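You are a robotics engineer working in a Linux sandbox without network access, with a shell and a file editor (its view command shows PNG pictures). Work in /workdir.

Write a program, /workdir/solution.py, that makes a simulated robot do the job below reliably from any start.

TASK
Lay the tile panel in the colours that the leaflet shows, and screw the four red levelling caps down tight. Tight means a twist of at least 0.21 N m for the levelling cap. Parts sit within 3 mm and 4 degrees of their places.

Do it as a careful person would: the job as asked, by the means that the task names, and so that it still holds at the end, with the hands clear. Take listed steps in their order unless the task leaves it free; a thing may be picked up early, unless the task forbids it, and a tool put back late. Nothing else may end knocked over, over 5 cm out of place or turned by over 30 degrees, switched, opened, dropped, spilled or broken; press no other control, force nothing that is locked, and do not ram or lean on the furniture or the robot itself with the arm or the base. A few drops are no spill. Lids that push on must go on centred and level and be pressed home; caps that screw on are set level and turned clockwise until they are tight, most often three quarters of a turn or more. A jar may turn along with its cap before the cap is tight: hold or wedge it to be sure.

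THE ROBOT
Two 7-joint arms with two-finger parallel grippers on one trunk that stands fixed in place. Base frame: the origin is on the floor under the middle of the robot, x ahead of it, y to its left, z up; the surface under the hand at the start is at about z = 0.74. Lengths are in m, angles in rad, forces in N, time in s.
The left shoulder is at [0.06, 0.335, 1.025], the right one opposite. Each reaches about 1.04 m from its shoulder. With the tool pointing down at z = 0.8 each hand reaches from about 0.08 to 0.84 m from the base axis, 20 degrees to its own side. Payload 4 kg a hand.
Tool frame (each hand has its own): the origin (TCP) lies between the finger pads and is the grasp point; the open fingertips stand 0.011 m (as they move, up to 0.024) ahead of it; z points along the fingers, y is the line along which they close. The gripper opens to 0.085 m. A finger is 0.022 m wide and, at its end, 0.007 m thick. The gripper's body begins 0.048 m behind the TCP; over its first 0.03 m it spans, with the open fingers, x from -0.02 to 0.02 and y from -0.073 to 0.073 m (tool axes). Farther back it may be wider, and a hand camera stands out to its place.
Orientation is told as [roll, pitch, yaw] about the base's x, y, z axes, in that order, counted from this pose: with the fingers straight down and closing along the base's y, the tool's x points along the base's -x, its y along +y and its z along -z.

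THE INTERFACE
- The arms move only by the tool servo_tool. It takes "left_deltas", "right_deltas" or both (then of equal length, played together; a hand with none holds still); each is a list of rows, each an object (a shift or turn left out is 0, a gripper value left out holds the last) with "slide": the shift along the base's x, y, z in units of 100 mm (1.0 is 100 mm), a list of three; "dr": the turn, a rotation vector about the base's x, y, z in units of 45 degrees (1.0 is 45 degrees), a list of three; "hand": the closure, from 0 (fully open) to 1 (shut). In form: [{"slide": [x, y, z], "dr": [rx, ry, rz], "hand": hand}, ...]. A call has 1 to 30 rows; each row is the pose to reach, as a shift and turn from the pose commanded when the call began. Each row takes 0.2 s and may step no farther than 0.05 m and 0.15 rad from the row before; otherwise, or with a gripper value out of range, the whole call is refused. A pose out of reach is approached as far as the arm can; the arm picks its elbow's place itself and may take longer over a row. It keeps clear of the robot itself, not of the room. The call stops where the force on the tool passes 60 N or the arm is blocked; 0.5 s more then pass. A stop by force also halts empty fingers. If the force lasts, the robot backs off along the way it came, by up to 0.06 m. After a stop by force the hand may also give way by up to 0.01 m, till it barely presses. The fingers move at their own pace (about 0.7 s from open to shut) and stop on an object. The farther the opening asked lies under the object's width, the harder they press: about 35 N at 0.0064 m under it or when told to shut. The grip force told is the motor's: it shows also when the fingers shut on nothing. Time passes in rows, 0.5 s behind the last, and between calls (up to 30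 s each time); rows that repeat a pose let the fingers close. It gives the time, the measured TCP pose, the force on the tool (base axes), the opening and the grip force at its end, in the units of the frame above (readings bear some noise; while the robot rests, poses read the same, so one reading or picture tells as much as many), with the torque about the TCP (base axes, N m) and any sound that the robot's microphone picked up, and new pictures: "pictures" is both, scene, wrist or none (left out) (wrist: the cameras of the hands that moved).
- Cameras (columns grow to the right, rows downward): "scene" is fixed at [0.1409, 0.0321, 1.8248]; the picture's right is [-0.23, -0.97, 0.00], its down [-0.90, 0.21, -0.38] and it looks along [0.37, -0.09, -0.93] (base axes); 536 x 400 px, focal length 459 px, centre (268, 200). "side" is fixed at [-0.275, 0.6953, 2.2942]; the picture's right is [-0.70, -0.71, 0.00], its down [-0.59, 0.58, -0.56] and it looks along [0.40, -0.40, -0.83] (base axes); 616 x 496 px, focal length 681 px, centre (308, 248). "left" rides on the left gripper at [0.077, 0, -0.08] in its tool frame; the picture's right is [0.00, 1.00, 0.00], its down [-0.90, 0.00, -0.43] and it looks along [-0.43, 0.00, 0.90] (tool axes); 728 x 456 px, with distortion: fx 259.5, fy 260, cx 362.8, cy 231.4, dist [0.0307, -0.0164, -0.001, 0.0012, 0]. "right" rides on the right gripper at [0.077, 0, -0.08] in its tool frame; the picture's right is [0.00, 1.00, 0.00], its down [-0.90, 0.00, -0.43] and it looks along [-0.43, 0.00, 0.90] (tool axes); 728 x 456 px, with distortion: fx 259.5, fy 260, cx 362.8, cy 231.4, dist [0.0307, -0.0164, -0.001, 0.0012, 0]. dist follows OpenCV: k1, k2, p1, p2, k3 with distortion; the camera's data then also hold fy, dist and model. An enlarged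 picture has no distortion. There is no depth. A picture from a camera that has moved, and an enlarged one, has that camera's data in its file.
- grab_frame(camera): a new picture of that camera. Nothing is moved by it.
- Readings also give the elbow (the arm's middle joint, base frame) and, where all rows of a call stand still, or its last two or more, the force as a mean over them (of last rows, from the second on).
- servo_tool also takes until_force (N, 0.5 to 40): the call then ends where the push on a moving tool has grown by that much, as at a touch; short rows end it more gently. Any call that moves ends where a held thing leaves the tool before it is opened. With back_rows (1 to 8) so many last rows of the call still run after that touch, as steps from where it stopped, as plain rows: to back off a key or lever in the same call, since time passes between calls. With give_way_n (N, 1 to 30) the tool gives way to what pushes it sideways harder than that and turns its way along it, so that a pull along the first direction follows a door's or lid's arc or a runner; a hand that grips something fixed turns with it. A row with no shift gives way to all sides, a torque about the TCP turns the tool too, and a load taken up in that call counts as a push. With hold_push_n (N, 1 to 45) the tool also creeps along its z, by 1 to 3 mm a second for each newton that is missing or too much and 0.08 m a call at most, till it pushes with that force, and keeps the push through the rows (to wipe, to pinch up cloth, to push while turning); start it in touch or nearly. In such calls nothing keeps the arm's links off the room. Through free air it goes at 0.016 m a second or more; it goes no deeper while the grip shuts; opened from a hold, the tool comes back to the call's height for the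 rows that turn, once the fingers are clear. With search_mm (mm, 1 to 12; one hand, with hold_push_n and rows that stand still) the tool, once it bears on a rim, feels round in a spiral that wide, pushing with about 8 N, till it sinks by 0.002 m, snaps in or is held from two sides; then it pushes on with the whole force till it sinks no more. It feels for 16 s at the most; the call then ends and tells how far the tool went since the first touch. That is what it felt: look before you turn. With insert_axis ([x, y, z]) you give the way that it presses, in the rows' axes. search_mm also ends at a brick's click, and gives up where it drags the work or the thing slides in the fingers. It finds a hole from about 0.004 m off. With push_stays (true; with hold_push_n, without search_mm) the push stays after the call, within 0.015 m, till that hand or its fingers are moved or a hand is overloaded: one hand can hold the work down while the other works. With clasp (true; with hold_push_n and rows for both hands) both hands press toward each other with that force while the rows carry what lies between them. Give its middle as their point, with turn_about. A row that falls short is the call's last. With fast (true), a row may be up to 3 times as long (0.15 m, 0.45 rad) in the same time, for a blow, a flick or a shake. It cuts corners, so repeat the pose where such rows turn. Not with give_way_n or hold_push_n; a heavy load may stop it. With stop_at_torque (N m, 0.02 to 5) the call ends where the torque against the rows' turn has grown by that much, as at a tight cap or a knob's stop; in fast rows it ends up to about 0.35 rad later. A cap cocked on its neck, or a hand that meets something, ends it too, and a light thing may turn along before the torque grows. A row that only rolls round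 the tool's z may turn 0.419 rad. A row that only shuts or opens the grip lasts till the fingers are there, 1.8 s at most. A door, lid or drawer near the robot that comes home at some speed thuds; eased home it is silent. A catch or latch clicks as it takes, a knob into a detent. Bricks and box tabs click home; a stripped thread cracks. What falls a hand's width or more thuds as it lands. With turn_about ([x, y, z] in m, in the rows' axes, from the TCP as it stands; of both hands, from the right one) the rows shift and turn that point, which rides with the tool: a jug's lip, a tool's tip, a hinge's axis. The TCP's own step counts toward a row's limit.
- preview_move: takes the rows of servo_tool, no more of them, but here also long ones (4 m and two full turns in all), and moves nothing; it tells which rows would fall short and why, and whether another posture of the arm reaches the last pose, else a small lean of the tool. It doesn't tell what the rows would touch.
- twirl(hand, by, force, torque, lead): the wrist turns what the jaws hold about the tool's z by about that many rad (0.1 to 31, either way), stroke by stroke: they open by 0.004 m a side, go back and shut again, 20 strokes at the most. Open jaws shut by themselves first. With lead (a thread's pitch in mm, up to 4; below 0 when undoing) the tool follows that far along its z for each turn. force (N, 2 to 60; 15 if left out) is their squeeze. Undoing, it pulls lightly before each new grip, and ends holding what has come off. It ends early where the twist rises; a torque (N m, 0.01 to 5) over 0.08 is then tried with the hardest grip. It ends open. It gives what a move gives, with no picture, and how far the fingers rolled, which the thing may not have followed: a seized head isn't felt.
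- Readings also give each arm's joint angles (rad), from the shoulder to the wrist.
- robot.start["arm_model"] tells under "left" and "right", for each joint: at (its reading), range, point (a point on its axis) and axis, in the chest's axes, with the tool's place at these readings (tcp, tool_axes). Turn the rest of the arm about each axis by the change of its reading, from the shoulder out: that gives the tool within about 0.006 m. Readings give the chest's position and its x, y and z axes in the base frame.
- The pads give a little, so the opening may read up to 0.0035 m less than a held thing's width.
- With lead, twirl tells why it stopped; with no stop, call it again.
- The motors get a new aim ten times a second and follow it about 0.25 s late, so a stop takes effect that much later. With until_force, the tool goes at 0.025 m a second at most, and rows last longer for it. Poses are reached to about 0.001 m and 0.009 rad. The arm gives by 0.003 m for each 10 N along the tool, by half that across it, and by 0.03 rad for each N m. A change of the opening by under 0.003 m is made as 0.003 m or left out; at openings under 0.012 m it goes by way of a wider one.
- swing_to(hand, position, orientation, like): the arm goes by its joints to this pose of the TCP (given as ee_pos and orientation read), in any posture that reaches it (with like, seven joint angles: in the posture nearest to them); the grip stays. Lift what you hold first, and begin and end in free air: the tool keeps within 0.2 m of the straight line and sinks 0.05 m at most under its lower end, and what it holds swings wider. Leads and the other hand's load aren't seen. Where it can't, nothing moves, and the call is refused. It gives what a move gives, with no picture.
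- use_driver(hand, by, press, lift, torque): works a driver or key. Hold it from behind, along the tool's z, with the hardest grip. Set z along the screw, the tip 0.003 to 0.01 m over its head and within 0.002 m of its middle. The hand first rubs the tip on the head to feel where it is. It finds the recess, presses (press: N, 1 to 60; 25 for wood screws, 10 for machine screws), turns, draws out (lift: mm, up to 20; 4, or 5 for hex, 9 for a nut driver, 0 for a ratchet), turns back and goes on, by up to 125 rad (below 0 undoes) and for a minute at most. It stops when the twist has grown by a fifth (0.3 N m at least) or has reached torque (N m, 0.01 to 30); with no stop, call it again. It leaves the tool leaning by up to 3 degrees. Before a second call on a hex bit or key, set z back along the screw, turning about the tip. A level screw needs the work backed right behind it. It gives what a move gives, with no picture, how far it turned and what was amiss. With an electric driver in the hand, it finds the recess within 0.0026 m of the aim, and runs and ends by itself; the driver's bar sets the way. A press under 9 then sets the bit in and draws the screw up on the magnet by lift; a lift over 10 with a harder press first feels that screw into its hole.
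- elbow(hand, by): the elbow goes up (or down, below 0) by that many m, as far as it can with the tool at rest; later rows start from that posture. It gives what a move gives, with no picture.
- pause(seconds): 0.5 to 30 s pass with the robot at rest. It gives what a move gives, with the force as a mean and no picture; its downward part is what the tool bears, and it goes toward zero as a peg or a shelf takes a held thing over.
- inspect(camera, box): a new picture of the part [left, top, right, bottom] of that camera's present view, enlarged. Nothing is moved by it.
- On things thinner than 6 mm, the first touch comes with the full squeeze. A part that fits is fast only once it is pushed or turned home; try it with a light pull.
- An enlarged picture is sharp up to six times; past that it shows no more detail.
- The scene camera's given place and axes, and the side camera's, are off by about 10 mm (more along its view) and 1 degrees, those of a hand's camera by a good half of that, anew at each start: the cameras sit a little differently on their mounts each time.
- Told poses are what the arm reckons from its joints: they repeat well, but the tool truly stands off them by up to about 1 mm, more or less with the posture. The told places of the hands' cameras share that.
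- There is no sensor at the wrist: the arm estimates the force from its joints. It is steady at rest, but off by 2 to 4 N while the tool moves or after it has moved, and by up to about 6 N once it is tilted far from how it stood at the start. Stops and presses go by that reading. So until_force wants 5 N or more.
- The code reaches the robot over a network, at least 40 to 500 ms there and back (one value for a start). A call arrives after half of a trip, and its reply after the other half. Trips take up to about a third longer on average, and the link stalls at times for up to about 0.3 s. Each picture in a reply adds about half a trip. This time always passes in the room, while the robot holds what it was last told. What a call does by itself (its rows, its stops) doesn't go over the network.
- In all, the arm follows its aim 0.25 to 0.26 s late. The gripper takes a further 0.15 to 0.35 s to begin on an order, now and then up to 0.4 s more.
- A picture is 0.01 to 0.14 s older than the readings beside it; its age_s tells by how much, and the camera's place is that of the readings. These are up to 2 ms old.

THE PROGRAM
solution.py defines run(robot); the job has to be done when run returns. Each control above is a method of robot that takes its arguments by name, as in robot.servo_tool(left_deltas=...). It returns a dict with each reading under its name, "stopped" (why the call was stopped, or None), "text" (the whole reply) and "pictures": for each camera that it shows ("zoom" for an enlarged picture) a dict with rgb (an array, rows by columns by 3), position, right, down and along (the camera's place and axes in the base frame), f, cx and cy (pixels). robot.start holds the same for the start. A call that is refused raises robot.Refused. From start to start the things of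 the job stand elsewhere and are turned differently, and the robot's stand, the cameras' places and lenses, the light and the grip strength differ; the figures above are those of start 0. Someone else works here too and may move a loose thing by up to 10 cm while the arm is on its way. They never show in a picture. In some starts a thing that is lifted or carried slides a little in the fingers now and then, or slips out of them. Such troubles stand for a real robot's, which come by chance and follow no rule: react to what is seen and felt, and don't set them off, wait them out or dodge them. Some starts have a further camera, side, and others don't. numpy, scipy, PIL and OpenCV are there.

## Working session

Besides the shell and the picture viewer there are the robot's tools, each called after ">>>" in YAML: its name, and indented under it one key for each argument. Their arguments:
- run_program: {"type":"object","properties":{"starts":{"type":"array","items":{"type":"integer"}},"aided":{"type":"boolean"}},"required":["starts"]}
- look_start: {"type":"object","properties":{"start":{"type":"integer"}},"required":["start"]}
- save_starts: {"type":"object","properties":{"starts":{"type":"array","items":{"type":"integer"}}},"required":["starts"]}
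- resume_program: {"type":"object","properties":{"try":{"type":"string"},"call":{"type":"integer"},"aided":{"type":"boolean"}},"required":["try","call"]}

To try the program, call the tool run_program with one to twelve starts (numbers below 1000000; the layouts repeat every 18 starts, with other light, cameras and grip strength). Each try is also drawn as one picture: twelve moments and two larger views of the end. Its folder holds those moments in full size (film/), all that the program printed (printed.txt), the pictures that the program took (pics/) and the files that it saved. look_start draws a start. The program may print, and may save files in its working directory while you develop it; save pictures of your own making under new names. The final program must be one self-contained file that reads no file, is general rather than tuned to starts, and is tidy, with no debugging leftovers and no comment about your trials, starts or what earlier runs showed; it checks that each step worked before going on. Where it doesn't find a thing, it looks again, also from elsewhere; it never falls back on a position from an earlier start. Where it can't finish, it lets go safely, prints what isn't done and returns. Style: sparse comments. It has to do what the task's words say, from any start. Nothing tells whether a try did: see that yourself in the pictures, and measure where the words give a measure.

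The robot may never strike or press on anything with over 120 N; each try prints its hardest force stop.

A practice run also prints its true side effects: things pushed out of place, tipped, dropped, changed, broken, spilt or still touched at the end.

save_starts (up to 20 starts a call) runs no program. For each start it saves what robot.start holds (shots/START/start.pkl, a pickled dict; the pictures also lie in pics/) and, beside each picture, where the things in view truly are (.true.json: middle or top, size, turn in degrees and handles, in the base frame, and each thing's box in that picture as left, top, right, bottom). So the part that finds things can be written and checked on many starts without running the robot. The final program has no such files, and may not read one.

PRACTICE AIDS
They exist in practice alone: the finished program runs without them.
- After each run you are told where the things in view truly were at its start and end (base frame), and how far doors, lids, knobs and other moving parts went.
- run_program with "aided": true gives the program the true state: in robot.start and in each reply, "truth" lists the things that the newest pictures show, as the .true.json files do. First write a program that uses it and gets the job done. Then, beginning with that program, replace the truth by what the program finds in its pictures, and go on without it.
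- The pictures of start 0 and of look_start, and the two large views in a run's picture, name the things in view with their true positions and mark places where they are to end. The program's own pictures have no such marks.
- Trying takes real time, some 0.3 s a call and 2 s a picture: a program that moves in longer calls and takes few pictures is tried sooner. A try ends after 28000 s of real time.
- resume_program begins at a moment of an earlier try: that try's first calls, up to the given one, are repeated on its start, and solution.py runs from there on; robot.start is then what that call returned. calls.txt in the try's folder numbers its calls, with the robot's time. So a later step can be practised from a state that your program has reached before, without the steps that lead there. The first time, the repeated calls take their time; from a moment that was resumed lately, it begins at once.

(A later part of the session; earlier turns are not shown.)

>>> run_program:
  starts: [112,113,114,115,116,117,118,119,120,121,123,125]
  aided: true

```text
start 112: the program ran to its end; ended at 67 s after 26 calls; force stops 0; side effects: none; picture: runs/012_start112/film.png
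truly, at the start (base frame, m): tile backer board middle [0.596, 0.007, 0.763], turned -163.0 degrees; green wall tile middle [0.56, 0.315, 0.755], turned -98.0 degrees; white wall tile middle [0.729, 0.368, 0.755], turned -112.0 degrees; white half tile middle [0.527, -0.385, 0.755], turned -94.0 degrees; yellow wall tile middle [0.458, -0.333, 0.755], turned -94.0 degrees; green half tile middle [0.533, -0.29, 0.755], turned -94.0 degrees; white wall tile middle [0.488, 0.325, 0.755], turned -98.0 degrees; green wall tile middle [0.631, 0.305, 0.755], turned -98.0 degrees; blue border tile middle [0.59, -0.341, 0.755], turned -94.0 degrees; blue border tile middle [0.637, -0.345, 0.755], turned -94.0 degrees; levelling cap middle [0.698, -0.277, 0.761], turned -94.0 degrees; levelling cap middle [0.694, -0.324, 0.761], turned -94.0 degrees; levelling cap middle [0.691, -0.372, 0.761], turned -94.0 degrees; levelling cap middle [0.678, -0.439, 0.761], turned 43.0 degrees; long tile board middle [0.595, 0.31, 0.744], turned -98.0 degrees; small tile board middle [0.573, -0.34, 0.744], turned -94.0 degrees
truly, at the end (base frame, m): tile backer board middle [0.596, 0.007, 0.763], turned -163.0 degrees; green wall tile middle [0.56, 0.315, 0.755], turned -98.0 degrees; white wall tile middle [0.729, 0.368, 0.755], turned -112.0 degrees; white half tile middle [0.527, -0.385, 0.755], turned -94.0 degrees; yellow wall tile middle [0.458, -0.333, 0.755], turned -94.0 degrees; green half tile middle [0.533, -0.29, 0.755], turned -94.0 degrees; white wall tile middle [0.488, 0.325, 0.755], turned -98.0 degrees; green wall tile middle [0.631, 0.305, 0.755], turned -98.0 degrees; blue border tile middle [0.59, -0.341, 0.755], turned -94.0 degrees; blue border tile middle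 [0.637, -0.345, 0.755], turned -94.0 degrees; levelling cap middle [0.698, -0.277, 0.761], turned -94.0 degrees; levelling cap middle [0.694, -0.324, 0.761], turned -94.0 degrees; levelling cap middle [0.691, -0.372, 0.761], turned -94.0 degrees; levelling cap middle [0.678, -0.439, 0.761], turned 43.0 degrees; work light switch middle [0.45, -1.023, 1.104], turned to -10.0 degrees (shut -10.0, open 10.0); long tile board middle [0.595, 0.31, 0.744], turned -98.0 degrees
truly, parts that move: work light switch turns from -10 (shut) to 10 (open) degrees: -10 at the start, -10 to -10 on the way, -10 at the end
!! right [ 0.55  -0.36   1.03  -1.571  0.     0.   ] [-0.0248 -0.021   0.0182] None
!! right [ 0.55  -0.02   1.03  -1.571  0.     0.   ] [-0.0261 -0.3521  0.0169] None
!! right [ 0.566 -0.012  0.86   0.268  0.069  0.292] [-0.0262 -0.3514  0.0172] None
!! right [ 0.566 -0.012  0.86  -1.332 -0.069 -0.292] [-0.0268 -0.3518  0.0167] None
!! right [ 0.566 -0.012  0.86  -2.832 -0.294  0.06 ] [-0.0265 -0.3521  0.0166] None
!! right [ 0.566 -0.012  0.86  -4.432  0.294 -0.06 ] [-0.0266 -0.3521  0.0166] None
!! right [ 0.566 -0.012  0.9   -2.5    0.     0.   ] [-0.0266 -0.3519  0.0169] None
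!! right [ 0.691 -0.372  0.84  -1.641  0.     0.   ] [-0.0508 -0.2861  0.0272] None
!! right [ 0.458 -0.333  0.84  -1.641  0.     0.   ] [-0.051  -0.2859  0.027 ] None
!! right [ 0.59  -0.341  0.84  -1.641  0.     0.   ] [-0.0501 -0.2858  0.0268] None
!! right [ 0.527 -0.385  0.84  -1.641  0.     0.   ] [-0.0508 -0.2867  0.0275] None
!! right [ 0.527 -0.385  0.95  -1.641  0.     0.   ] [-0.0508 -0.286   0.0276] None
!! right [ 0.42  -0.45   1.    -1.571  0.     0.   ] [-0.0508 -0.2863  0.0275] None

start 113: the program ran to its end; ended at 76 s after 26 calls; force stops 0; side effects: none; picture: runs/012_start113/film.png
truly, at the start (base frame, m): tile backer board middle [0.579, 0.069, 0.763], turned 174.0 degrees; green wall tile middle [0.559, 0.312, 0.755], turned 106.0 degrees; white wall tile middle [0.686, 0.418, 0.755], turned -77.0 degrees; white half tile middle [0.556, -0.343, 0.755], turned -64.0 degrees; yellow wall tile middle [0.463, -0.324, 0.755], turned -70.0 degrees; green half tile middle [0.543, -0.213, 0.755], turned -84.0 degrees; white wall tile middle [0.476, 0.368, 0.755], turned -77.0 degrees; green wall tile middle [0.625, 0.416, 0.755], turned -78.0 degrees; blue border tile middle [0.607, -0.255, 0.755], turned -84.0 degrees; blue border tile middle [0.662, -0.333, 0.755], turned -88.0 degrees; levelling cap middle [0.702, -0.173, 0.761], turned -84.0 degrees; levelling cap middle [0.707, -0.221, 0.761], turned -84.0 degrees; levelling cap middle [0.712, -0.268, 0.761], turned -84.0 degrees; levelling cap middle [0.728, -0.329, 0.761], turned 140.0 degrees; small tile board middle [0.59, -0.256, 0.744], turned -84.0 degrees; long tile board middle [0.581, 0.393, 0.744], turned -77.0 degrees
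truly, at the end (base frame, m): tile backer board middle [0.579, 0.069, 0.763], turned 174.0 degrees; green wall tile middle [0.559, 0.312, 0.755], turned 106.0 degrees; white wall tile middle [0.686, 0.418, 0.755], turned -77.0 degrees; white half tile middle [0.556, -0.343, 0.755], turned -64.0 degrees; yellow wall tile middle [0.463, -0.324, 0.755], turned -70.0 degrees; green half tile middle [0.543, -0.213, 0.755], turned -84.0 degrees; white wall tile middle [0.476, 0.368, 0.755], turned -77.0 degrees; green wall tile middle [0.625, 0.416, 0.755], turned -78.0 degrees; blue border tile middle [0.607, -0.255, 0.755], turned -84.0 degrees; blue border tile middle [0.662, -0.333, 0.755], turned -88.0 degrees; levelling cap middle [0.702, -0.173, 0.761], turned -84.0 degrees; levelling cap middle [0.707, -0.221, 0.761], turned -84.0 degrees; levelling cap middle [0.712, -0.268, 0.761], turned -84.0 degrees; levelling cap middle [0.728, -0.329, 0.761], turned 140.0 degrees; long tile board middle [0.581, 0.393, 0.744], turned -77.0 degrees; small tile board middle [0.59, -0.256, 0.744], turned -84.0 degrees

start 114: the program ran to its end; ended at 73 s after 26 calls; force stops 0; side effects: none; picture: runs/012_start114/film.png
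truly, at the start (base frame, m): tile backer board middle [0.696, 0.007, 0.763], turned -89.0 degrees; green wall tile middle [0.62, 0.352, 0.755], turned -104.0 degrees; white wall tile middle [0.779, 0.28, 0.755], turned -121.0 degrees; white half tile middle [0.607, -0.419, 0.755], turned -76.0 degrees; yellow wall tile middle [0.525, -0.39, 0.755], turned -76.0 degrees; green half tile middle [0.584, -0.326, 0.755], turned -76.0 degrees; white wall tile middle [0.511, 0.315, 0.755], turned 92.0 degrees; green wall tile middle [0.69, 0.335, 0.755], turned -104.0 degrees; blue border tile middle [0.653, -0.358, 0.755], turned -76.0 degrees; blue border tile middle [0.699, -0.347, 0.755], turned -76.0 degrees; levelling cap middle [0.73, -0.233, 0.759], turned 167.0 degrees; levelling cap middle [0.748, -0.31, 0.761], turned -76.0 degrees; levelling cap middle [0.759, -0.357, 0.761], turned -76.0 degrees; levelling cap middle [0.755, -0.405, 0.761], turned 14.0 degrees; small tile board middle [0.637, -0.362, 0.744], turned -76.0 degrees; long tile board middle [0.655, 0.343, 0.744], turned -104.0 degrees
truly, at the end (base frame, m): tile backer board middle [0.696, 0.007, 0.763], turned -89.0 degrees; green wall tile middle [0.62, 0.352, 0.755], turned -104.0 degrees; white wall tile middle [0.779, 0.28, 0.755], turned -121.0 degrees; white half tile middle [0.607, -0.419, 0.755], turned -76.0 degrees; yellow wall tile middle [0.525, -0.39, 0.755], turned -76.0 degrees; green half tile middle [0.584, -0.326, 0.755], turned -76.0 degrees; white wall tile middle [0.511, 0.315, 0.755], turned 92.0 degrees; green wall tile middle [0.69, 0.335, 0.755], turned -104.0 degrees; blue border tile middle [0.653, -0.358, 0.755], turned -76.0 degrees; blue border tile middle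 [0.699, -0.347, 0.755], turned -76.0 degrees; levelling cap middle [0.73, -0.233, 0.759], turned 167.0 degrees; levelling cap middle [0.748, -0.31, 0.761], turned -76.0 degrees; levelling cap middle [0.759, -0.357, 0.761], turned -76.0 degrees; levelling cap middle [0.755, -0.405, 0.761], turned 14.0 degrees; small tile board middle [0.637, -0.362, 0.744], turned -76.0 degrees; long tile board middle [0.655, 0.343, 0.744], turned -104.0 degrees

start 115: the program ran to its end; ended at 72 s after 25 calls; force stops 0; side effects: none; picture: runs/012_start115/film.png
truly, at the start (base frame, m): tile backer board middle [0.667, 0.084, 0.763], turned -83.0 degrees; green wall tile middle [0.588, 0.462, 0.755], turned -94.0 degrees; white wall tile middle [0.757, 0.393, 0.755], turned 77.0 degrees; white half tile middle [0.594, -0.272, 0.755], turned -89.0 degrees; yellow wall tile middle [0.501, -0.291, 0.755], turned -114.0 degrees; green half tile middle [0.529, -0.163, 0.755], turned 143.0 degrees; white wall tile middle [0.516, 0.467, 0.755], turned -94.0 degrees; green wall tile middle [0.66, 0.457, 0.755], turned -94.0 degrees; blue border tile middle [0.654, -0.224, 0.755], turned -89.0 degrees; blue border tile middle [0.701, -0.223, 0.755], turned -89.0 degrees; levelling cap middle [0.775, -0.13, 0.761], turned -124.0 degrees; levelling cap middle [0.757, -0.199, 0.761], turned -89.0 degrees; levelling cap middle [0.757, -0.247, 0.761], turned -89.0 degrees; levelling cap middle [0.758, -0.295, 0.761], turned -89.0 degrees; small tile board middle [0.637, -0.224, 0.744], turned -89.0 degrees
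truly, at the end (base frame, m): tile backer board middle [0.667, 0.084, 0.763], turned -83.0 degrees; green wall tile middle [0.588, 0.462, 0.755], turned -94.0 degrees; white wall tile middle [0.757, 0.393, 0.755], turned 77.0 degrees; white half tile middle [0.594, -0.272, 0.755], turned -89.0 degrees; yellow wall tile middle [0.501, -0.291, 0.755], turned -114.0 degrees; green half tile middle [0.529, -0.163, 0.755], turned 143.0 degrees; white wall tile middle [0.516, 0.467, 0.755], turned -94.0 degrees; green wall tile middle [0.66, 0.457, 0.755], turned -94.0 degrees; blue border tile middle [0.654, -0.224, 0.755], turned -89.0 degrees; blue border tile middle [0.701, -0.223, 0.755], turned -89.0 degrees; levelling cap middle [0.775, -0.13, 0.761], turned -124.0 degrees; levelling cap middle [0.757, -0.199, 0.761], turned -89.0 degrees; levelling cap middle [0.757, -0.247, 0.761], turned -89.0 degrees; levelling cap middle [0.758, -0.295, 0.761], turned -89.0 degrees; long tile board middle [0.624, 0.46, 0.744], turned -94.0 degrees; small tile board middle [0.637, -0.224, 0.744], turned -89.0 degrees

start 116: the program ran to its end; ended at 81 s after 26 calls; force stops 0; side effects: none; picture: runs/012_start116/film.png
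truly, at the start (base frame, m): tile backer board middle [0.479, -0.01, 0.763], turned -168.0 degrees; green wall tile middle [0.488, 0.34, 0.755], turned -67.0 degrees; white wall tile middle [0.621, 0.396, 0.755], turned -67.0 degrees; white half tile middle [0.447, -0.335, 0.755], turned -85.0 degrees; yellow wall tile middle [0.371, -0.293, 0.755], turned -85.0 degrees; green half tile middle [0.438, -0.239, 0.755], turned -85.0 degrees; white wall tile middle [0.397, 0.347, 0.755], turned -74.0 degrees; green wall tile middle [0.555, 0.368, 0.755], turned -67.0 degrees; blue border tile middle [0.502, -0.281, 0.755], turned -85.0 degrees; blue border tile middle [0.549, -0.277, 0.755], turned -85.0 degrees; levelling cap middle [0.598, -0.2, 0.761], turned -85.0 degrees; levelling cap middle [0.603, -0.248, 0.761], turned -85.0 degrees; levelling cap middle [0.607, -0.296, 0.761], turned -85.0 degrees; levelling cap middle [0.606, -0.366, 0.761], turned 147.0 degrees; small tile board middle [0.485, -0.283, 0.744], turned -85.0 degrees; tile leaflet middle [0.847, 0.078, 0.873], turned -94.0 degrees
truly, at the end (base frame, m): tile backer board middle [0.479, -0.01, 0.763], turned -168.0 degrees; green wall tile middle [0.488, 0.34, 0.755], turned -67.0 degrees; white wall tile middle [0.621, 0.396, 0.755], turned -67.0 degrees; white half tile middle [0.447, -0.335, 0.755], turned -85.0 degrees; yellow wall tile middle [0.371, -0.293, 0.755], turned -85.0 degrees; green half tile middle [0.438, -0.239, 0.755], turned -85.0 degrees; white wall tile middle [0.397, 0.347, 0.755], turned -74.0 degrees; green wall tile middle [0.555, 0.368, 0.755], turned -67.0 degrees; blue border tile middle [0.502, -0.281, 0.755], turned -85.0 degrees; blue border tile middle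 [0.549, -0.277, 0.755], turned -85.0 degrees; levelling cap middle [0.598, -0.2, 0.761], turned -85.0 degrees; levelling cap middle [0.603, -0.248, 0.761], turned -85.0 degrees; levelling cap middle [0.607, -0.296, 0.761], turned -85.0 degrees; levelling cap middle [0.606, -0.366, 0.761], turned 147.0 degrees; long tile board middle [0.521, 0.354, 0.744], turned -67.0 degrees; small tile board middle [0.485, -0.283, 0.744], turned -85.0 degrees

start 117: the program ran to its end; ended at 70 s after 26 calls; force stops 0; side effects: work light yoke is still touched; picture: runs/012_start117/film.png
truly, at the start (base frame, m): tile backer board middle [0.577, -0.055, 0.763], turned 95.0 degrees; green wall tile middle [0.473, 0.287, 0.755], turned -93.0 degrees; white wall tile middle [0.632, 0.348, 0.755], turned -97.0 degrees; white half tile middle [0.423, -0.33, 0.755], turned -64.0 degrees; yellow wall tile middle [0.418, -0.467, 0.755], turned 63.0 degrees; green half tile middle [0.513, -0.345, 0.755], turned -90.0 degrees; white wall tile middle [0.401, 0.29, 0.755], turned -93.0 degrees; green wall tile middle [0.545, 0.283, 0.755], turned -93.0 degrees; blue border tile middle [0.573, -0.393, 0.755], turned -90.0 degrees; blue border tile middle [0.62, -0.393, 0.755], turned -90.0 degrees; levelling cap middle [0.676, -0.321, 0.761], turned -90.0 degrees; levelling cap middle [0.508, -0.459, 0.761], turned -105.0 degrees; levelling cap middle [0.676, -0.417, 0.761], turned -90.0 degrees; levelling cap middle [0.676, -0.465, 0.761], turned -90.0 degrees; small tile board middle [0.556, -0.393, 0.744], turned -90.0 degrees; long tile board middle [0.509, 0.285, 0.744], turned -93.0 degrees
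truly, at the end (base frame, m): tile backer board middle [0.577, -0.055, 0.763], turned 95.0 degrees; green wall tile middle [0.473, 0.287, 0.755], turned -93.0 degrees; white wall tile middle [0.632, 0.348, 0.755], turned -97.0 degrees; white half tile middle [0.423, -0.33, 0.755], turned -64.0 degrees; yellow wall tile middle [0.418, -0.467, 0.755], turned 63.0 degrees; green half tile middle [0.513, -0.345, 0.755], turned -90.0 degrees; white wall tile middle [0.401, 0.29, 0.755], turned -93.0 degrees; green wall tile middle [0.545, 0.283, 0.755], turned -93.0 degrees; blue border tile middle [0.573, -0.393, 0.755], turned -90.0 degrees; blue border tile middle [0.62, -0.393, 0.755], turned -90.0 degrees; levelling cap middle [0.676, -0.321, 0.761], turned -90.0 degrees; levelling cap middle [0.508, -0.459, 0.761], turned -105.0 degrees; levelling cap middle [0.676, -0.417, 0.761], turned -90.0 degrees; levelling cap middle [0.676, -0.465, 0.761], turned -90.0 degrees; long tile board middle [0.509, 0.285, 0.744], turned -93.0 degrees
!! right [ 0.55  -0.36   1.03  -1.571  0.     0.   ] [-0.0033 -0.0579 -0.0119] None
!! right [ 0.55  -0.02   1.03  -1.571  0.     0.   ] [-0.0051 -0.3885 -0.0124] None
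!! right [ 0.577 -0.055  0.86   0.196  0.09   0.286] [-0.0049 -0.3884 -0.0127] None
!! right [ 0.577 -0.055  0.86  -1.404 -0.09  -0.286] [-0.0052 -0.3882 -0.0126] None
!! right [ 0.577 -0.055  0.86  -2.904 -0.289  0.081] [-0.0049 -0.3885 -0.013 ] None
!! right [ 0.577 -0.055  0.86  -4.504  0.289 -0.081] [-0.005  -0.3884 -0.0128] None
!! right [ 0.577 -0.055  0.9   -2.5    0.     0.   ] [-0.0055 -0.3889 -0.0126] None
!! right [ 0.508 -0.459  0.84  -1.833  0.     0.   ] [ 0.0024 -0.3408 -0.0062] None
!! right [ 0.418 -0.467  0.84  -2.042  0.     0.   ] [ 0.0019 -0.3407 -0.0054] None
!! right [ 0.62  -0.393  0.84  -1.571  0.     0.   ] [-0.0698 -0.365  -0.006 ] None
!! right [ 0.423 -0.33   0.84  -1.117  0.     0.   ] [-0.0698 -0.365  -0.0059] None
!! right [ 0.423 -0.33   0.95  -1.117  0.     0.   ] [-0.0699 -0.3656 -0.0057] None
!! right [ 0.42  -0.45   1.    -1.571  0.     0.   ] [-0.0698 -0.3656 -0.0051] None

start 118: the program ran to its end; ended at 80 s after 26 calls; force stops 0; side effects: none; picture: runs/012_start118/film.png
truly, at the start (base frame, m): tile backer board middle [0.547, 0.157, 0.763], turned 169.0 degrees; green wall tile middle [0.504, 0.42, 0.755], turned -90.0 degrees; white wall tile middle [0.671, 0.403, 0.755], turned 54.0 degrees; white half tile middle [0.51, -0.311, 0.755], turned -75.0 degrees; yellow wall tile middle [0.431, -0.316, 0.755], turned -64.0 degrees; green half tile middle [0.485, -0.218, 0.755], turned -75.0 degrees; white wall tile middle [0.416, 0.508, 0.755], turned -94.0 degrees; green wall tile middle [0.576, 0.42, 0.755], turned -90.0 degrees; blue border tile middle [0.555, -0.249, 0.755], turned -75.0 degrees; blue border tile middle [0.601, -0.236, 0.755], turned -75.0 degrees; levelling cap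 middle [0.636, -0.152, 0.761], turned -75.0 degrees; levelling cap middle [0.648, -0.198, 0.761], turned -75.0 degrees; levelling cap middle [0.661, -0.245, 0.761], turned -75.0 degrees; levelling cap middle [0.674, -0.291, 0.761], turned -75.0 degrees; long tile board middle [0.54, 0.42, 0.744], turned -90.0 degrees; small tile board middle [0.539, -0.253, 0.744], turned -75.0 degrees
truly, at the end (base frame, m): tile backer board middle [0.547, 0.157, 0.763], turned 169.0 degrees; green wall tile middle [0.504, 0.42, 0.755], turned -90.0 degrees; white wall tile middle [0.671, 0.403, 0.755], turned 54.0 degrees; white half tile middle [0.51, -0.311, 0.755], turned -75.0 degrees; yellow wall tile middle [0.431, -0.316, 0.755], turned -64.0 degrees; green half tile middle [0.485, -0.218, 0.755], turned -75.0 degrees; white wall tile middle [0.416, 0.508, 0.755], turned -94.0 degrees; green wall tile middle [0.576, 0.42, 0.755], turned -90.0 degrees; blue border tile middle [0.555, -0.249, 0.755], turned -75.0 degrees; blue border tile middle [0.601, -0.236, 0.755], turned -75.0 degrees; levelling cap middle [0.636, -0.152, 0.761], turned -75.0 degrees; levelling cap middle [0.648, -0.198, 0.761], turned -75.0 degrees; levelling cap middle [0.661, -0.245, 0.761], turned -75.0 degrees; levelling cap middle [0.674, -0.291, 0.761], turned -75.0 degrees; long tile board middle [0.54, 0.42, 0.744], turned -90.0 degrees; small tile board middle [0.539, -0.253, 0.744], turned -75.0 degrees

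start 119: the program ran to its end; ended at 72 s after 26 calls; force stops 0; side effects: none; picture: runs/012_start119/film.png
truly, at the start (base frame, m): tile backer board middle [0.603, -0.075, 0.763], turned -6.0 degrees; green wall tile middle [0.559, 0.314, 0.755], turned -98.0 degrees; white wall tile middle [0.696, 0.26, 0.755], turned -103.0 degrees; white half tile middle [0.555, -0.414, 0.755], turned -92.0 degrees; yellow wall tile middle [0.46, -0.409, 0.755], turned -84.0 degrees; green half tile middle [0.559, -0.318, 0.755], turned -92.0 degrees; white wall tile middle [0.488, 0.324, 0.755], turned -98.0 degrees; green wall tile middle [0.631, 0.304, 0.755], turned -98.0 degrees; blue border tile middle [0.609, -0.458, 0.755], turned -98.0 degrees; blue border tile middle [0.664, -0.37, 0.755], turned -92.0 degrees; levelling cap middle [0.72, -0.282, 0.761], turned 93.0 degrees; levelling cap middle [0.721, -0.348, 0.761], turned -92.0 degrees; levelling cap middle [0.613, -0.329, 0.761], turned 100.0 degrees; levelling cap middle [0.717, -0.444, 0.761], turned -92.0 degrees; small tile board middle [0.6, -0.368, 0.744], turned -92.0 degrees; long tile board middle [0.595, 0.309, 0.744], turned -98.0 degrees
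truly, at the end (base frame, m): tile backer board middle [0.603, -0.075, 0.763], turned -6.0 degrees; green wall tile middle [0.559, 0.314, 0.755], turned -98.0 degrees; white wall tile middle [0.696, 0.26, 0.755], turned -103.0 degrees; white half tile middle [0.555, -0.414, 0.755], turned -92.0 degrees; yellow wall tile middle [0.46, -0.409, 0.755], turned -84.0 degrees; green half tile middle [0.559, -0.318, 0.755], turned -92.0 degrees; white wall tile middle [0.488, 0.324, 0.755], turned -98.0 degrees; green wall tile middle [0.631, 0.304, 0.755], turned -98.0 degrees; blue border tile middle [0.609, -0.458, 0.755], turned -98.0 degrees; blue border tile middle [0.664, -0.37, 0.755], turned -92.0 degrees; levelling cap middle [0.72, -0.282, 0.761], turned 93.0 degrees; levelling cap middle [0.721, -0.348, 0.761], turned -92.0 degrees; levelling cap middle [0.613, -0.329, 0.761], turned 100.0 degrees; levelling cap middle [0.717, -0.444, 0.761], turned -92.0 degrees; small tile board middle [0.6, -0.368, 0.744], turned -92.0 degrees; long tile board middle [0.595, 0.309, 0.744], turned -98.0 degrees

start 120: the program ran to its end; ended at 71 s after 26 calls; force stops 0; side effects: none; picture: runs/012_start120/film.png
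truly, at the start (base frame, m): tile backer board middle [0.712, 0.022, 0.763], turned -88.0 degrees; green wall tile middle [0.599, 0.405, 0.755], turned -80.0 degrees; white wall tile middle [0.77, 0.445, 0.755], turned -114.0 degrees; white half tile middle [0.585, -0.319, 0.755], turned -92.0 degrees; yellow wall tile middle [0.514, -0.269, 0.755], turned -92.0 degrees; green half tile middle [0.588, -0.223, 0.755], turned -92.0 degrees; white wall tile middle [0.528, 0.393, 0.755], turned -80.0 degrees; green wall tile middle [0.67, 0.417, 0.755], turned -80.0 degrees; blue border tile middle [0.646, -0.273, 0.755], turned -92.0 degrees; blue border tile middle [0.693, -0.274, 0.755], turned -92.0 degrees; levelling cap middle [0.755, -0.187, 0.761], turned 81.0 degrees; levelling cap middle [0.75, -0.252, 0.761], turned -92.0 degrees; levelling cap middle [0.748, -0.3, 0.761], turned -92.0 degrees; levelling cap middle [0.747, -0.348, 0.761], turned -92.0 degrees; small tile board middle [0.629, -0.272, 0.744], turned -92.0 degrees; long tile board middle [0.634, 0.411, 0.744], turned -80.0 degrees
truly, at the end (base frame, m): tile backer board middle [0.712, 0.022, 0.763], turned -88.0 degrees; green wall tile middle [0.599, 0.405, 0.755], turned -80.0 degrees; white wall tile middle [0.77, 0.445, 0.755], turned -114.0 degrees; white half tile middle [0.585, -0.319, 0.755], turned -92.0 degrees; yellow wall tile middle [0.514, -0.269, 0.755], turned -92.0 degrees; green half tile middle [0.588, -0.223, 0.755], turned -92.0 degrees; white wall tile middle [0.528, 0.393, 0.755], turned -80.0 degrees; green wall tile middle [0.67, 0.417, 0.755], turned -80.0 degrees; blue border tile middle [0.646, -0.273, 0.755], turned -92.0 degrees; blue border tile middle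 [0.693, -0.274, 0.755], turned -92.0 degrees; levelling cap middle [0.755, -0.187, 0.761], turned 81.0 degrees; levelling cap middle [0.75, -0.252, 0.761], turned -92.0 degrees; levelling cap middle [0.748, -0.3, 0.761], turned -92.0 degrees; levelling cap middle [0.747, -0.348, 0.761], turned -92.0 degrees; long tile board middle [0.634, 0.411, 0.744], turned -80.0 degrees; small tile board middle [0.629, -0.272, 0.744], turned -92.0 degrees

start 121: the program ran to its end; ended at 74 s after 25 calls; force stops 0; side effects: none; picture: runs/012_start121/film.png
truly, at the start (base frame, m): tile backer board middle [0.64, 0.102, 0.763], turned 70.0 degrees; green wall tile middle [0.575, 0.42, 0.755], turned -87.0 degrees; white wall tile middle [0.741, 0.393, 0.755], turned 83.0 degrees; white half tile middle [0.589, -0.26, 0.755], turned -87.0 degrees; yellow wall tile middle [0.515, -0.216, 0.755], turned -87.0 degrees; green half tile middle [0.584, -0.164, 0.755], turned -87.0 degrees; white wall tile middle [0.503, 0.416, 0.755], turned -87.0 degrees; green wall tile middle [0.665, 0.405, 0.755], turned 97.0 degrees; blue border tile middle [0.646, -0.208, 0.755], turned -87.0 degrees; blue border tile middle [0.693, -0.206, 0.755], turned -87.0 degrees; levelling cap middle [0.745, -0.131, 0.761], turned -87.0 degrees; levelling cap middle [0.748, -0.179, 0.761], turned -87.0 degrees; levelling cap middle [0.75, -0.227, 0.761], turned -87.0 degrees; levelling cap middle [0.753, -0.275, 0.761], turned -87.0 degrees; small tile board middle [0.629, -0.209, 0.744], turned -87.0 degrees; long tile board middle [0.611, 0.422, 0.744], turned -87.0 degrees
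truly, at the end (base frame, m): tile backer board middle [0.64, 0.102, 0.763], turned 70.0 degrees; green wall tile middle [0.575, 0.42, 0.755], turned -87.0 degrees; white wall tile middle [0.741, 0.393, 0.755], turned 83.0 degrees; white half tile middle [0.589, -0.26, 0.755], turned -87.0 degrees; yellow wall tile middle [0.515, -0.216, 0.755], turned -87.0 degrees; green half tile middle [0.584, -0.164, 0.755], turned -87.0 degrees; white wall tile middle [0.503, 0.416, 0.755], turned -87.0 degrees; green wall tile middle [0.665, 0.405, 0.755], turned 97.0 degrees; blue border tile middle [0.646, -0.208, 0.755], turned -87.0 degrees; blue border tile middle [0.693, -0.206, 0.755], turned -87.0 degrees; levelling cap middle [0.745, -0.131, 0.761], turned -87.0 degrees; levelling cap middle [0.748, -0.179, 0.761], turned -87.0 degrees; levelling cap middle [0.75, -0.227, 0.761], turned -87.0 degrees; levelling cap middle [0.753, -0.275, 0.761], turned -87.0 degrees; long tile board middle [0.611, 0.422, 0.744], turned -87.0 degrees; small tile board middle [0.629, -0.209, 0.744], turned -87.0 degrees

start 123: the program ran to its end; ended at 81 s after 26 calls; force stops 0; side effects: none; picture: runs/012_start123/film.png
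truly, at the start (base frame, m): tile backer board middle [0.664, 0.075, 0.763], turned 9.0 degrees; green wall tile middle [0.617, 0.41, 0.755], turned -103.0 degrees; white wall tile middle [0.757, 0.378, 0.755], turned -103.0 degrees; white half tile middle [0.574, -0.358, 0.755], turned -104.0 degrees; yellow wall tile middle [0.528, -0.187, 0.755], turned 76.0 degrees; green half tile middle [0.62, -0.195, 0.755], turned 167.0 degrees; white wall tile middle [0.527, 0.447, 0.755], turned -72.0 degrees; green wall tile middle [0.687, 0.394, 0.755], turned -103.0 degrees; blue border tile middle [0.664, -0.281, 0.755], turned -102.0 degrees; blue border tile middle [0.71, -0.291, 0.755], turned -102.0 degrees; levelling cap middle [0.78, -0.232, 0.761], turned -102.0 degrees; levelling cap middle [0.77, -0.279, 0.761], turned -102.0 degrees; levelling cap middle [0.76, -0.326, 0.761], turned -102.0 degrees; levelling cap middle [0.62, -0.293, 0.761], turned -16.0 degrees; small tile board middle [0.647, -0.278, 0.744], turned -102.0 degrees
truly, at the end (base frame, m): tile backer board middle [0.664, 0.075, 0.763], turned 9.0 degrees; green wall tile middle [0.617, 0.41, 0.755], turned -103.0 degrees; white wall tile middle [0.757, 0.378, 0.755], turned -103.0 degrees; white half tile middle [0.574, -0.358, 0.755], turned -104.0 degrees; yellow wall tile middle [0.528, -0.187, 0.755], turned 76.0 degrees; green half tile middle [0.62, -0.195, 0.755], turned 167.0 degrees; white wall tile middle [0.527, 0.447, 0.755], turned -72.0 degrees; green wall tile middle [0.687, 0.394, 0.755], turned -103.0 degrees; blue border tile middle [0.664, -0.281, 0.755], turned -102.0 degrees; blue border tile middle [0.71, -0.291, 0.755], turned -102.0 degrees; levelling cap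 middle [0.78, -0.232, 0.761], turned -102.0 degrees; levelling cap middle [0.77, -0.279, 0.761], turned -102.0 degrees; levelling cap middle [0.76, -0.326, 0.761], turned -102.0 degrees; levelling cap middle [0.62, -0.293, 0.761], turned -16.0 degrees; long tile board middle [0.652, 0.402, 0.744], turned -103.0 degrees; small tile board middle [0.647, -0.278, 0.744], turned -102.0 degrees

start 125: the program ran to its end; ended at 71 s after 26 calls; force stops 0; side effects: none; picture: runs/012_start125/film.png
truly, at the start (base frame, m): tile backer board middle [0.58, -0.067, 0.763], turned -171.0 degrees; green wall tile middle [0.544, 0.195, 0.755], turned -89.0 degrees; white wall tile middle [0.711, 0.204, 0.755], turned 83.0 degrees; white half tile middle [0.551, -0.414, 0.755], turned -87.0 degrees; yellow wall tile middle [0.463, -0.389, 0.755], turned -113.0 degrees; green half tile middle [0.545, -0.318, 0.755], turned -87.0 degrees; white wall tile middle [0.463, 0.274, 0.755], turned 75.0 degrees; green wall tile middle [0.616, 0.197, 0.755], turned -89.0 degrees; blue border tile middle [0.608, -0.362, 0.755], turned -87.0 degrees; blue border tile middle [0.655, -0.36, 0.755], turned -87.0 degrees; levelling cap middle [0.707, -0.284, 0.761], turned -87.0 degrees; levelling cap middle [0.709, -0.332, 0.761], turned -87.0 degrees; levelling cap middle [0.712, -0.38, 0.761], turned -87.0 degrees; levelling cap middle [0.715, -0.428, 0.761], turned -87.0 degrees; small tile board middle [0.591, -0.363, 0.744], turned -87.0 degrees; long tile board middle [0.58, 0.196, 0.744], turned -89.0 degrees
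truly, at the end (base frame, m): tile backer board middle [0.58, -0.067, 0.763], turned -171.0 degrees; green wall tile middle [0.544, 0.195, 0.755], turned -89.0 degrees; white wall tile middle [0.711, 0.204, 0.755], turned 83.0 degrees; white half tile middle [0.551, -0.414, 0.755], turned -87.0 degrees; yellow wall tile middle [0.463, -0.389, 0.755], turned -113.0 degrees; green half tile middle [0.545, -0.318, 0.755], turned -87.0 degrees; white wall tile middle [0.463, 0.274, 0.755], turned 75.0 degrees; green wall tile middle [0.616, 0.197, 0.755], turned -89.0 degrees; blue border tile middle [0.608, -0.362, 0.755], turned -87.0 degrees; blue border tile middle [0.655, -0.36, 0.755], turned -87.0 degrees; levelling cap middle [0.707, -0.284, 0.761], turned -87.0 degrees; levelling cap middle [0.709, -0.332, 0.761], turned -87.0 degrees; levelling cap middle [0.712, -0.38, 0.761], turned -87.0 degrees; levelling cap middle [0.715, -0.428, 0.761], turned -87.0 degrees; long tile board middle [0.58, 0.196, 0.744], turned -89.0 degrees
!! right [ 0.55  -0.36   1.03  -1.571  0.     0.   ] [-0.0137  0.002  -0.0147] None
!! right [ 0.55  -0.02   1.03  -1.571  0.     0.   ] [-0.0148 -0.3331 -0.016 ] None
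!! right [ 0.58  -0.067  0.86   0.176  0.096  0.284] [-0.0149 -0.3338 -0.0154] None
!! right [ 0.58  -0.067  0.86  -1.424 -0.096 -0.284] [-0.0151 -0.3336 -0.0154] None
!! right [ 0.58  -0.067  0.86  -2.924 -0.287  0.087] [-0.0159 -0.3334 -0.0153] None
!! right [ 0.58  -0.067  0.86  -4.524  0.287 -0.087] [-0.0159 -0.3333 -0.0152] None
!! right [ 0.58  -0.067  0.9   -2.5    0.     0.   ] [-0.0154 -0.3335 -0.0153] None
!! right [ 0.712 -0.38   0.84  -1.518  0.     0.   ] [-5.160e-02 -2.492e-01  2.000e-04] None
!! right [ 0.463 -0.389  0.84  -1.972  0.     0.   ] [-0.052  -0.2491  0.0004] None
!! right [ 0.608 -0.362  0.84  -1.518  0.     0.   ] [-0.0513 -0.2491  0.0007] None
!! right [ 0.551 -0.414  0.84  -1.518  0.     0.   ] [-0.0521 -0.2491  0.0009] None
!! right [ 0.551 -0.414  0.95  -1.518  0.     0.   ] [-0.0517 -0.2494  0.001 ] None
!! right [ 0.42  -0.45   1.    -1.571  0.     0.   ] [-0.0524 -0.2491  0.0008] None
```

```bash
cd /workdir; python3 -c "
import pickle
for s in (112,117,125):
    L=pickle.load(open(f'runs/012_start{s}/log.pkl','rb'))
    for l in [l for l in L if l['hand']=='right'][:3]: print(s,l['tag'],l['read'])
    
import json
st=pickle.load(open('shots/4/start.pkl','rb'));print(st['right_joint angles'],st['right_elbow']);print([ (j['range']) for j in st['arm_model']['right']['joints']] if 'joints' in st['arm_model']['right'] else st['arm_model']['right'])
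for s in list(range(18))+[18,24,30,36,42,48,54]:
    st=pickle.load(open(f'shots/{s}/start.pkl','rb'));print(s,st['left_joint angles'],st['right_joint angles'])
" | cut -c1-420
```

```text
112 side {'right_ee_pos': [0.5252, -0.381, 1.0482], 'right_orientation': [0.002, -0.003, -0.974], 'right_force': [0.4, -0.7, 0.0], 'right_torque': [0.23, 0.19, 0.14], 'right_gripper_width': 0.0851, 'right_grip_force': 0.0, 'right_joint angles': [0.578, 1.082, 2.026, 1.398, -1.11, 2.049, -3.065], 'right_elbow': [0.3819, -0.138, 1.2169], 'right hand out of reach, approached as far as the arm can': 'row 8 (row 8: joint 
112 mid {'right_ee_pos': [0.5239, -0.3721, 1.0469], 'right_orientation': [0.002, -0.003, -0.964], 'right_force': [1.3, -1.4, -1.0], 'right_torque': [0.48, 0.36, 0.22], 'right_gripper_width': 0.0851, 'right_grip_force': 0.0, 'right_joint angles': [0.602, 1.082, 2.026, 1.408, -1.107, 2.044, -3.068], 'right_elbow': [0.377, -0.1299, 1.2169], 'right hand out of reach, approached as far as the arm can': 'row 1 (row 1: join
112 cal {'right_ee_pos': [0.5396, -0.3637, 0.8772], 'right_orientation': [0.274, 0.127, 0.892], 'right_force': [1.5, -0.5, 0.1], 'right_torque': [0.18, 0.49, 0.17], 'right_gripper_width': 0.0851, 'right_grip_force': 0.0, 'right_joint angles': [0.445, 1.061, 1.244, 1.321, -0.848, 1.688, -1.524], 'right_elbow': [0.3979, -0.179, 1.2251], "right joints allow a turn about the tool's z of": [1.745, -5.934]}
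117 side {'right_ee_pos': [0.5467, -0.4179, 1.0181], 'right_orientation': [-0.002, -0.002, -1.009], 'right_force': [-0.1, 0.3, 0.1], 'right_torque': [-0.05, -0.04, 0.09], 'right_gripper_width': 0.0852, 'right_grip_force': 0.0, 'right_joint angles': [0.464, 1.161, 2.011, 1.37, -1.21, 2.051, -3.063], 'right_elbow': [0.4139, -0.1689, 1.187], 'right hand out of reach, approached as far as the arm can': 'row 8 (row 8: joi
117 mid {'right_ee_pos': [0.5449, -0.4085, 1.0176], 'right_orientation': [0.002, -0.005, -1.002], 'right_force': [-0.1, 0.2, -0.2], 'right_torque': [-0.09, -0.02, 0.21], 'right_gripper_width': 0.0852, 'right_grip_force': 0.1, 'right_joint angles': [0.492, 1.159, 2.012, 1.388, -1.201, 2.042, -3.063], 'right_elbow': [0.4089, -0.1598, 1.1881], 'right hand out of reach, approached as far as the arm can': 'row 1 (row 1: j
117 cal {'right_ee_pos': [0.5721, -0.4434, 0.8473], 'right_orientation': [0.271, 0.143, 0.78], 'right_force': [-0.3, -0.6, 2.0], 'right_torque': [-0.02, -0.04, 0.06], 'right_gripper_width': 0.0852, 'right_grip_force': 0.1, 'right_joint angles': [0.232, 1.171, 1.236, 1.134, -0.923, 1.73, -1.573], 'right_elbow': [0.4422, -0.25, 1.1831], "right joints allow a turn about the tool's z of": [1.571, -5.76]}
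125 side {'right_ee_pos': [0.5363, -0.358, 1.0153], 'right_orientation': [0.0, -0.004, -0.948], 'right_force': [0.9, -0.3, 0.1], 'right_torque': [0.02, 0.12, 0.02], 'right_gripper_width': 0.0853, 'right_grip_force': 0.2, 'right_joint angles': [0.611, 1.169, 2.042, 1.442, -1.185, 2.051, -3.065], 'right_elbow': [0.3868, -0.1182, 1.1841], 'right hand out of reach, approached as far as the arm can': 'row 7 (row 7: joint 
125 mid {'right_ee_pos': [0.5352, -0.3531, 1.014], 'right_orientation': [0.007, 0.0, -0.939], 'right_force': [-0.5, 0.3, -0.2], 'right_torque': [-0.02, -0.25, 0.05], 'right_gripper_width': 0.0853, 'right_grip_force': 0.1, 'right_joint angles': [0.625, 1.166, 2.037, 1.454, -1.182, 2.046, -3.061], 'right_elbow': [0.3842, -0.1152, 1.1851], 'right hand out of reach, approached as far as the arm can': 'row 1 (row 1: joint
125 cal {'right_ee_pos': [0.5651, -0.4008, 0.8446], 'right_orientation': [0.281, 0.118, 0.822], 'right_force': [-1.1, -2.3, 0.8], 'right_torque': [0.26, -0.22, 0.09], 'right_gripper_width': 0.0853, 'right_grip_force': 0.0, 'right_joint angles': [0.318, 1.141, 1.211, 1.218, -0.915, 1.691, -1.56], 'right_elbow': [0.429, -0.2188, 1.1951], "right joints allow a turn about the tool's z of": [1.571, -5.76]}
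[-0.677, 0.553, -1.346, 1.48, 0.538, 1.531, 2.485] [0.2221, -0.4732, 1.386]
{'at': [-0.67684, 0.55327, -1.34547, 1.48004, 0.53843, 1.52996, 2.48605], 'range': [[-3.05433, 3.05433], [-2.19911, 2.19911], [-3.05433, 3.05433], [0.03491, 2.53073], [-3.05433, 3.05433], [-2.04204, 2.04204], [-3.05433, 3.05433]], 'point': [[0.06, -0.33, -0.1284], [0.0566, -0.3342, 0.0], [0.1388, -0.4084, 0.179], [0.2218, -0.4732, 0.3612], [0.3838, -0.342, 0.3562], [0.4676, -0.2774, 0.352], [0.4677, -0.2772, 0.1845]]
0 [-0.04, 0.372, -0.761, 1.41, 0.253, 1.459, 2.428] [-0.824, 0.527, -1.456, 1.473, 0.524, 1.597, 2.543]
1 [-0.024, 0.555, -0.672, 1.333, 0.342, 1.367, 2.499] [0.531, 0.478, 0.93, 1.548, -0.391, 1.312, -2.695]
2 [-0.262, 0.447, -0.789, 1.4, 0.314, 1.424, 2.618] [-0.625, 0.532, -1.019, 1.616, 0.469, 1.26, 2.663]
3 [-0.131, 0.51, -0.735, 1.361, 0.337, 1.398, 2.543] [-0.182, 0.311, -0.801, 1.518, 0.225, 1.407, 2.506]
4 [-0.045, 0.583, -0.703, 1.388, 0.377, 1.307, 2.47] [-0.677, 0.553, -1.346, 1.48, 0.538, 1.531, 2.485]
5 [0.152, 0.593, -0.513, 1.253, 0.284, 1.365, 2.492] [-0.679, 0.644, -1.422, 1.546, 0.637, 1.499, 2.379]
6 [0.403, 0.625, -0.265, 0.859, 0.155, 1.674, 2.536] [0.497, 0.374, 0.976, 1.499, -0.309, 1.431, -2.653]
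7 [-0.042, 0.34, -0.37, 1.407, 0.122, 1.419, 2.813] [-0.127, 0.328, -0.763, 1.522, 0.229, 1.382, 2.487]
8 [0.145, 0.6, -0.562, 1.197, 0.309, 1.424, 2.471] [-0.719, 0.621, -1.442, 1.536, 0.616, 1.524, 2.412]
9 [0.435, 0.337, -0.422, 1.553, 0.141, 1.281, 2.265] [0.461, 0.37, 1.066, 1.604, -0.328, 1.363, -2.496]
10 [0.075, 0.293, -0.518, 1.417, 0.145, 1.47, 2.553] [-0.559, 0.606, -1.222, 1.583, 0.579, 1.365, 2.414]
11 [0.387, 0.499, -0.361, 1.428, 0.18, 1.246, 2.375] [-0.787, 0.66, -1.515, 1.6, 0.661, 1.511, 2.382]
12 [-0.028, 0.314, -0.639, 1.51, 0.188, 1.381, 2.519] [-0.642, 0.508, -1.292, 1.401, 0.489, 1.585, 2.538]
13 [-0.106, 0.571, -0.75, 1.417, 0.394, 1.307, 2.475] [-0.147, 0.574, -0.796, 1.433, 0.412, 1.306, 2.466]
14 [-0.229, 0.51, -0.82, 1.429, 0.372, 1.363, 2.539] [-0.77, 0.661, -1.503, 1.595, 0.661, 1.51, 2.377]
15 [-0.058, 0.351, -0.752, 1.407, 0.237, 1.477, 2.454] [-0.487, 0.466, -0.953, 1.618, 0.394, 1.264, 2.604]
16 [0.166, 0.604, -0.534, 1.203, 0.297, 1.408, 2.475] [0.525, 0.499, 0.899, 1.559, -0.401, 1.278, -2.71]
17 [0.508, 0.382, -0.417, 1.445, 0.155, 1.347, 2.21] [0.487, 0.389, 1.096, 1.504, -0.347, 1.459, -2.522]
18 [0.229, 0.377, -0.424, 1.466, 0.157, 1.333, 2.48] [0.585, 0.515, 1.171, 1.48, -0.475, 1.456, -2.548]
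24 [0.017, 0.403, -0.735, 1.414, 0.267, 1.428, 2.391] [-0.887, 0.674, -1.602, 1.635, 0.675, 1.538, 2.391]
30 [-0.166, 0.511, -0.731, 1.461, 0.346, 1.3, 2.548] [-0.426, 0.545, -1.117, 1.396, 0.487, 1.494, 2.475]
36 [0.232, 0.339, -0.391, 1.396, 0.129, 1.431, 2.52] [-0.73, 0.567, -1.183, 1.532, 0.531, 1.396, 2.649]
42 [0.202, 0.375, -0.485, 1.372, 0.175, 1.436, 2.459] [-0.674, 0.513, -1.321, 1.415, 0.497, 1.585, 2.534]
48 [0.265, 0.407, -0.45, 1.347, 0.175, 1.428, 2.435] [-0.684, 0.56, -1.374, 1.466, 0.552, 1.555, 2.477]
54 [0.365, 0.405, -0.326, 1.306, 0.127, 1.452, 2.461] [-0.59, 0.585, -1.237, 1.567, 0.559, 1.391, 2.442]
```

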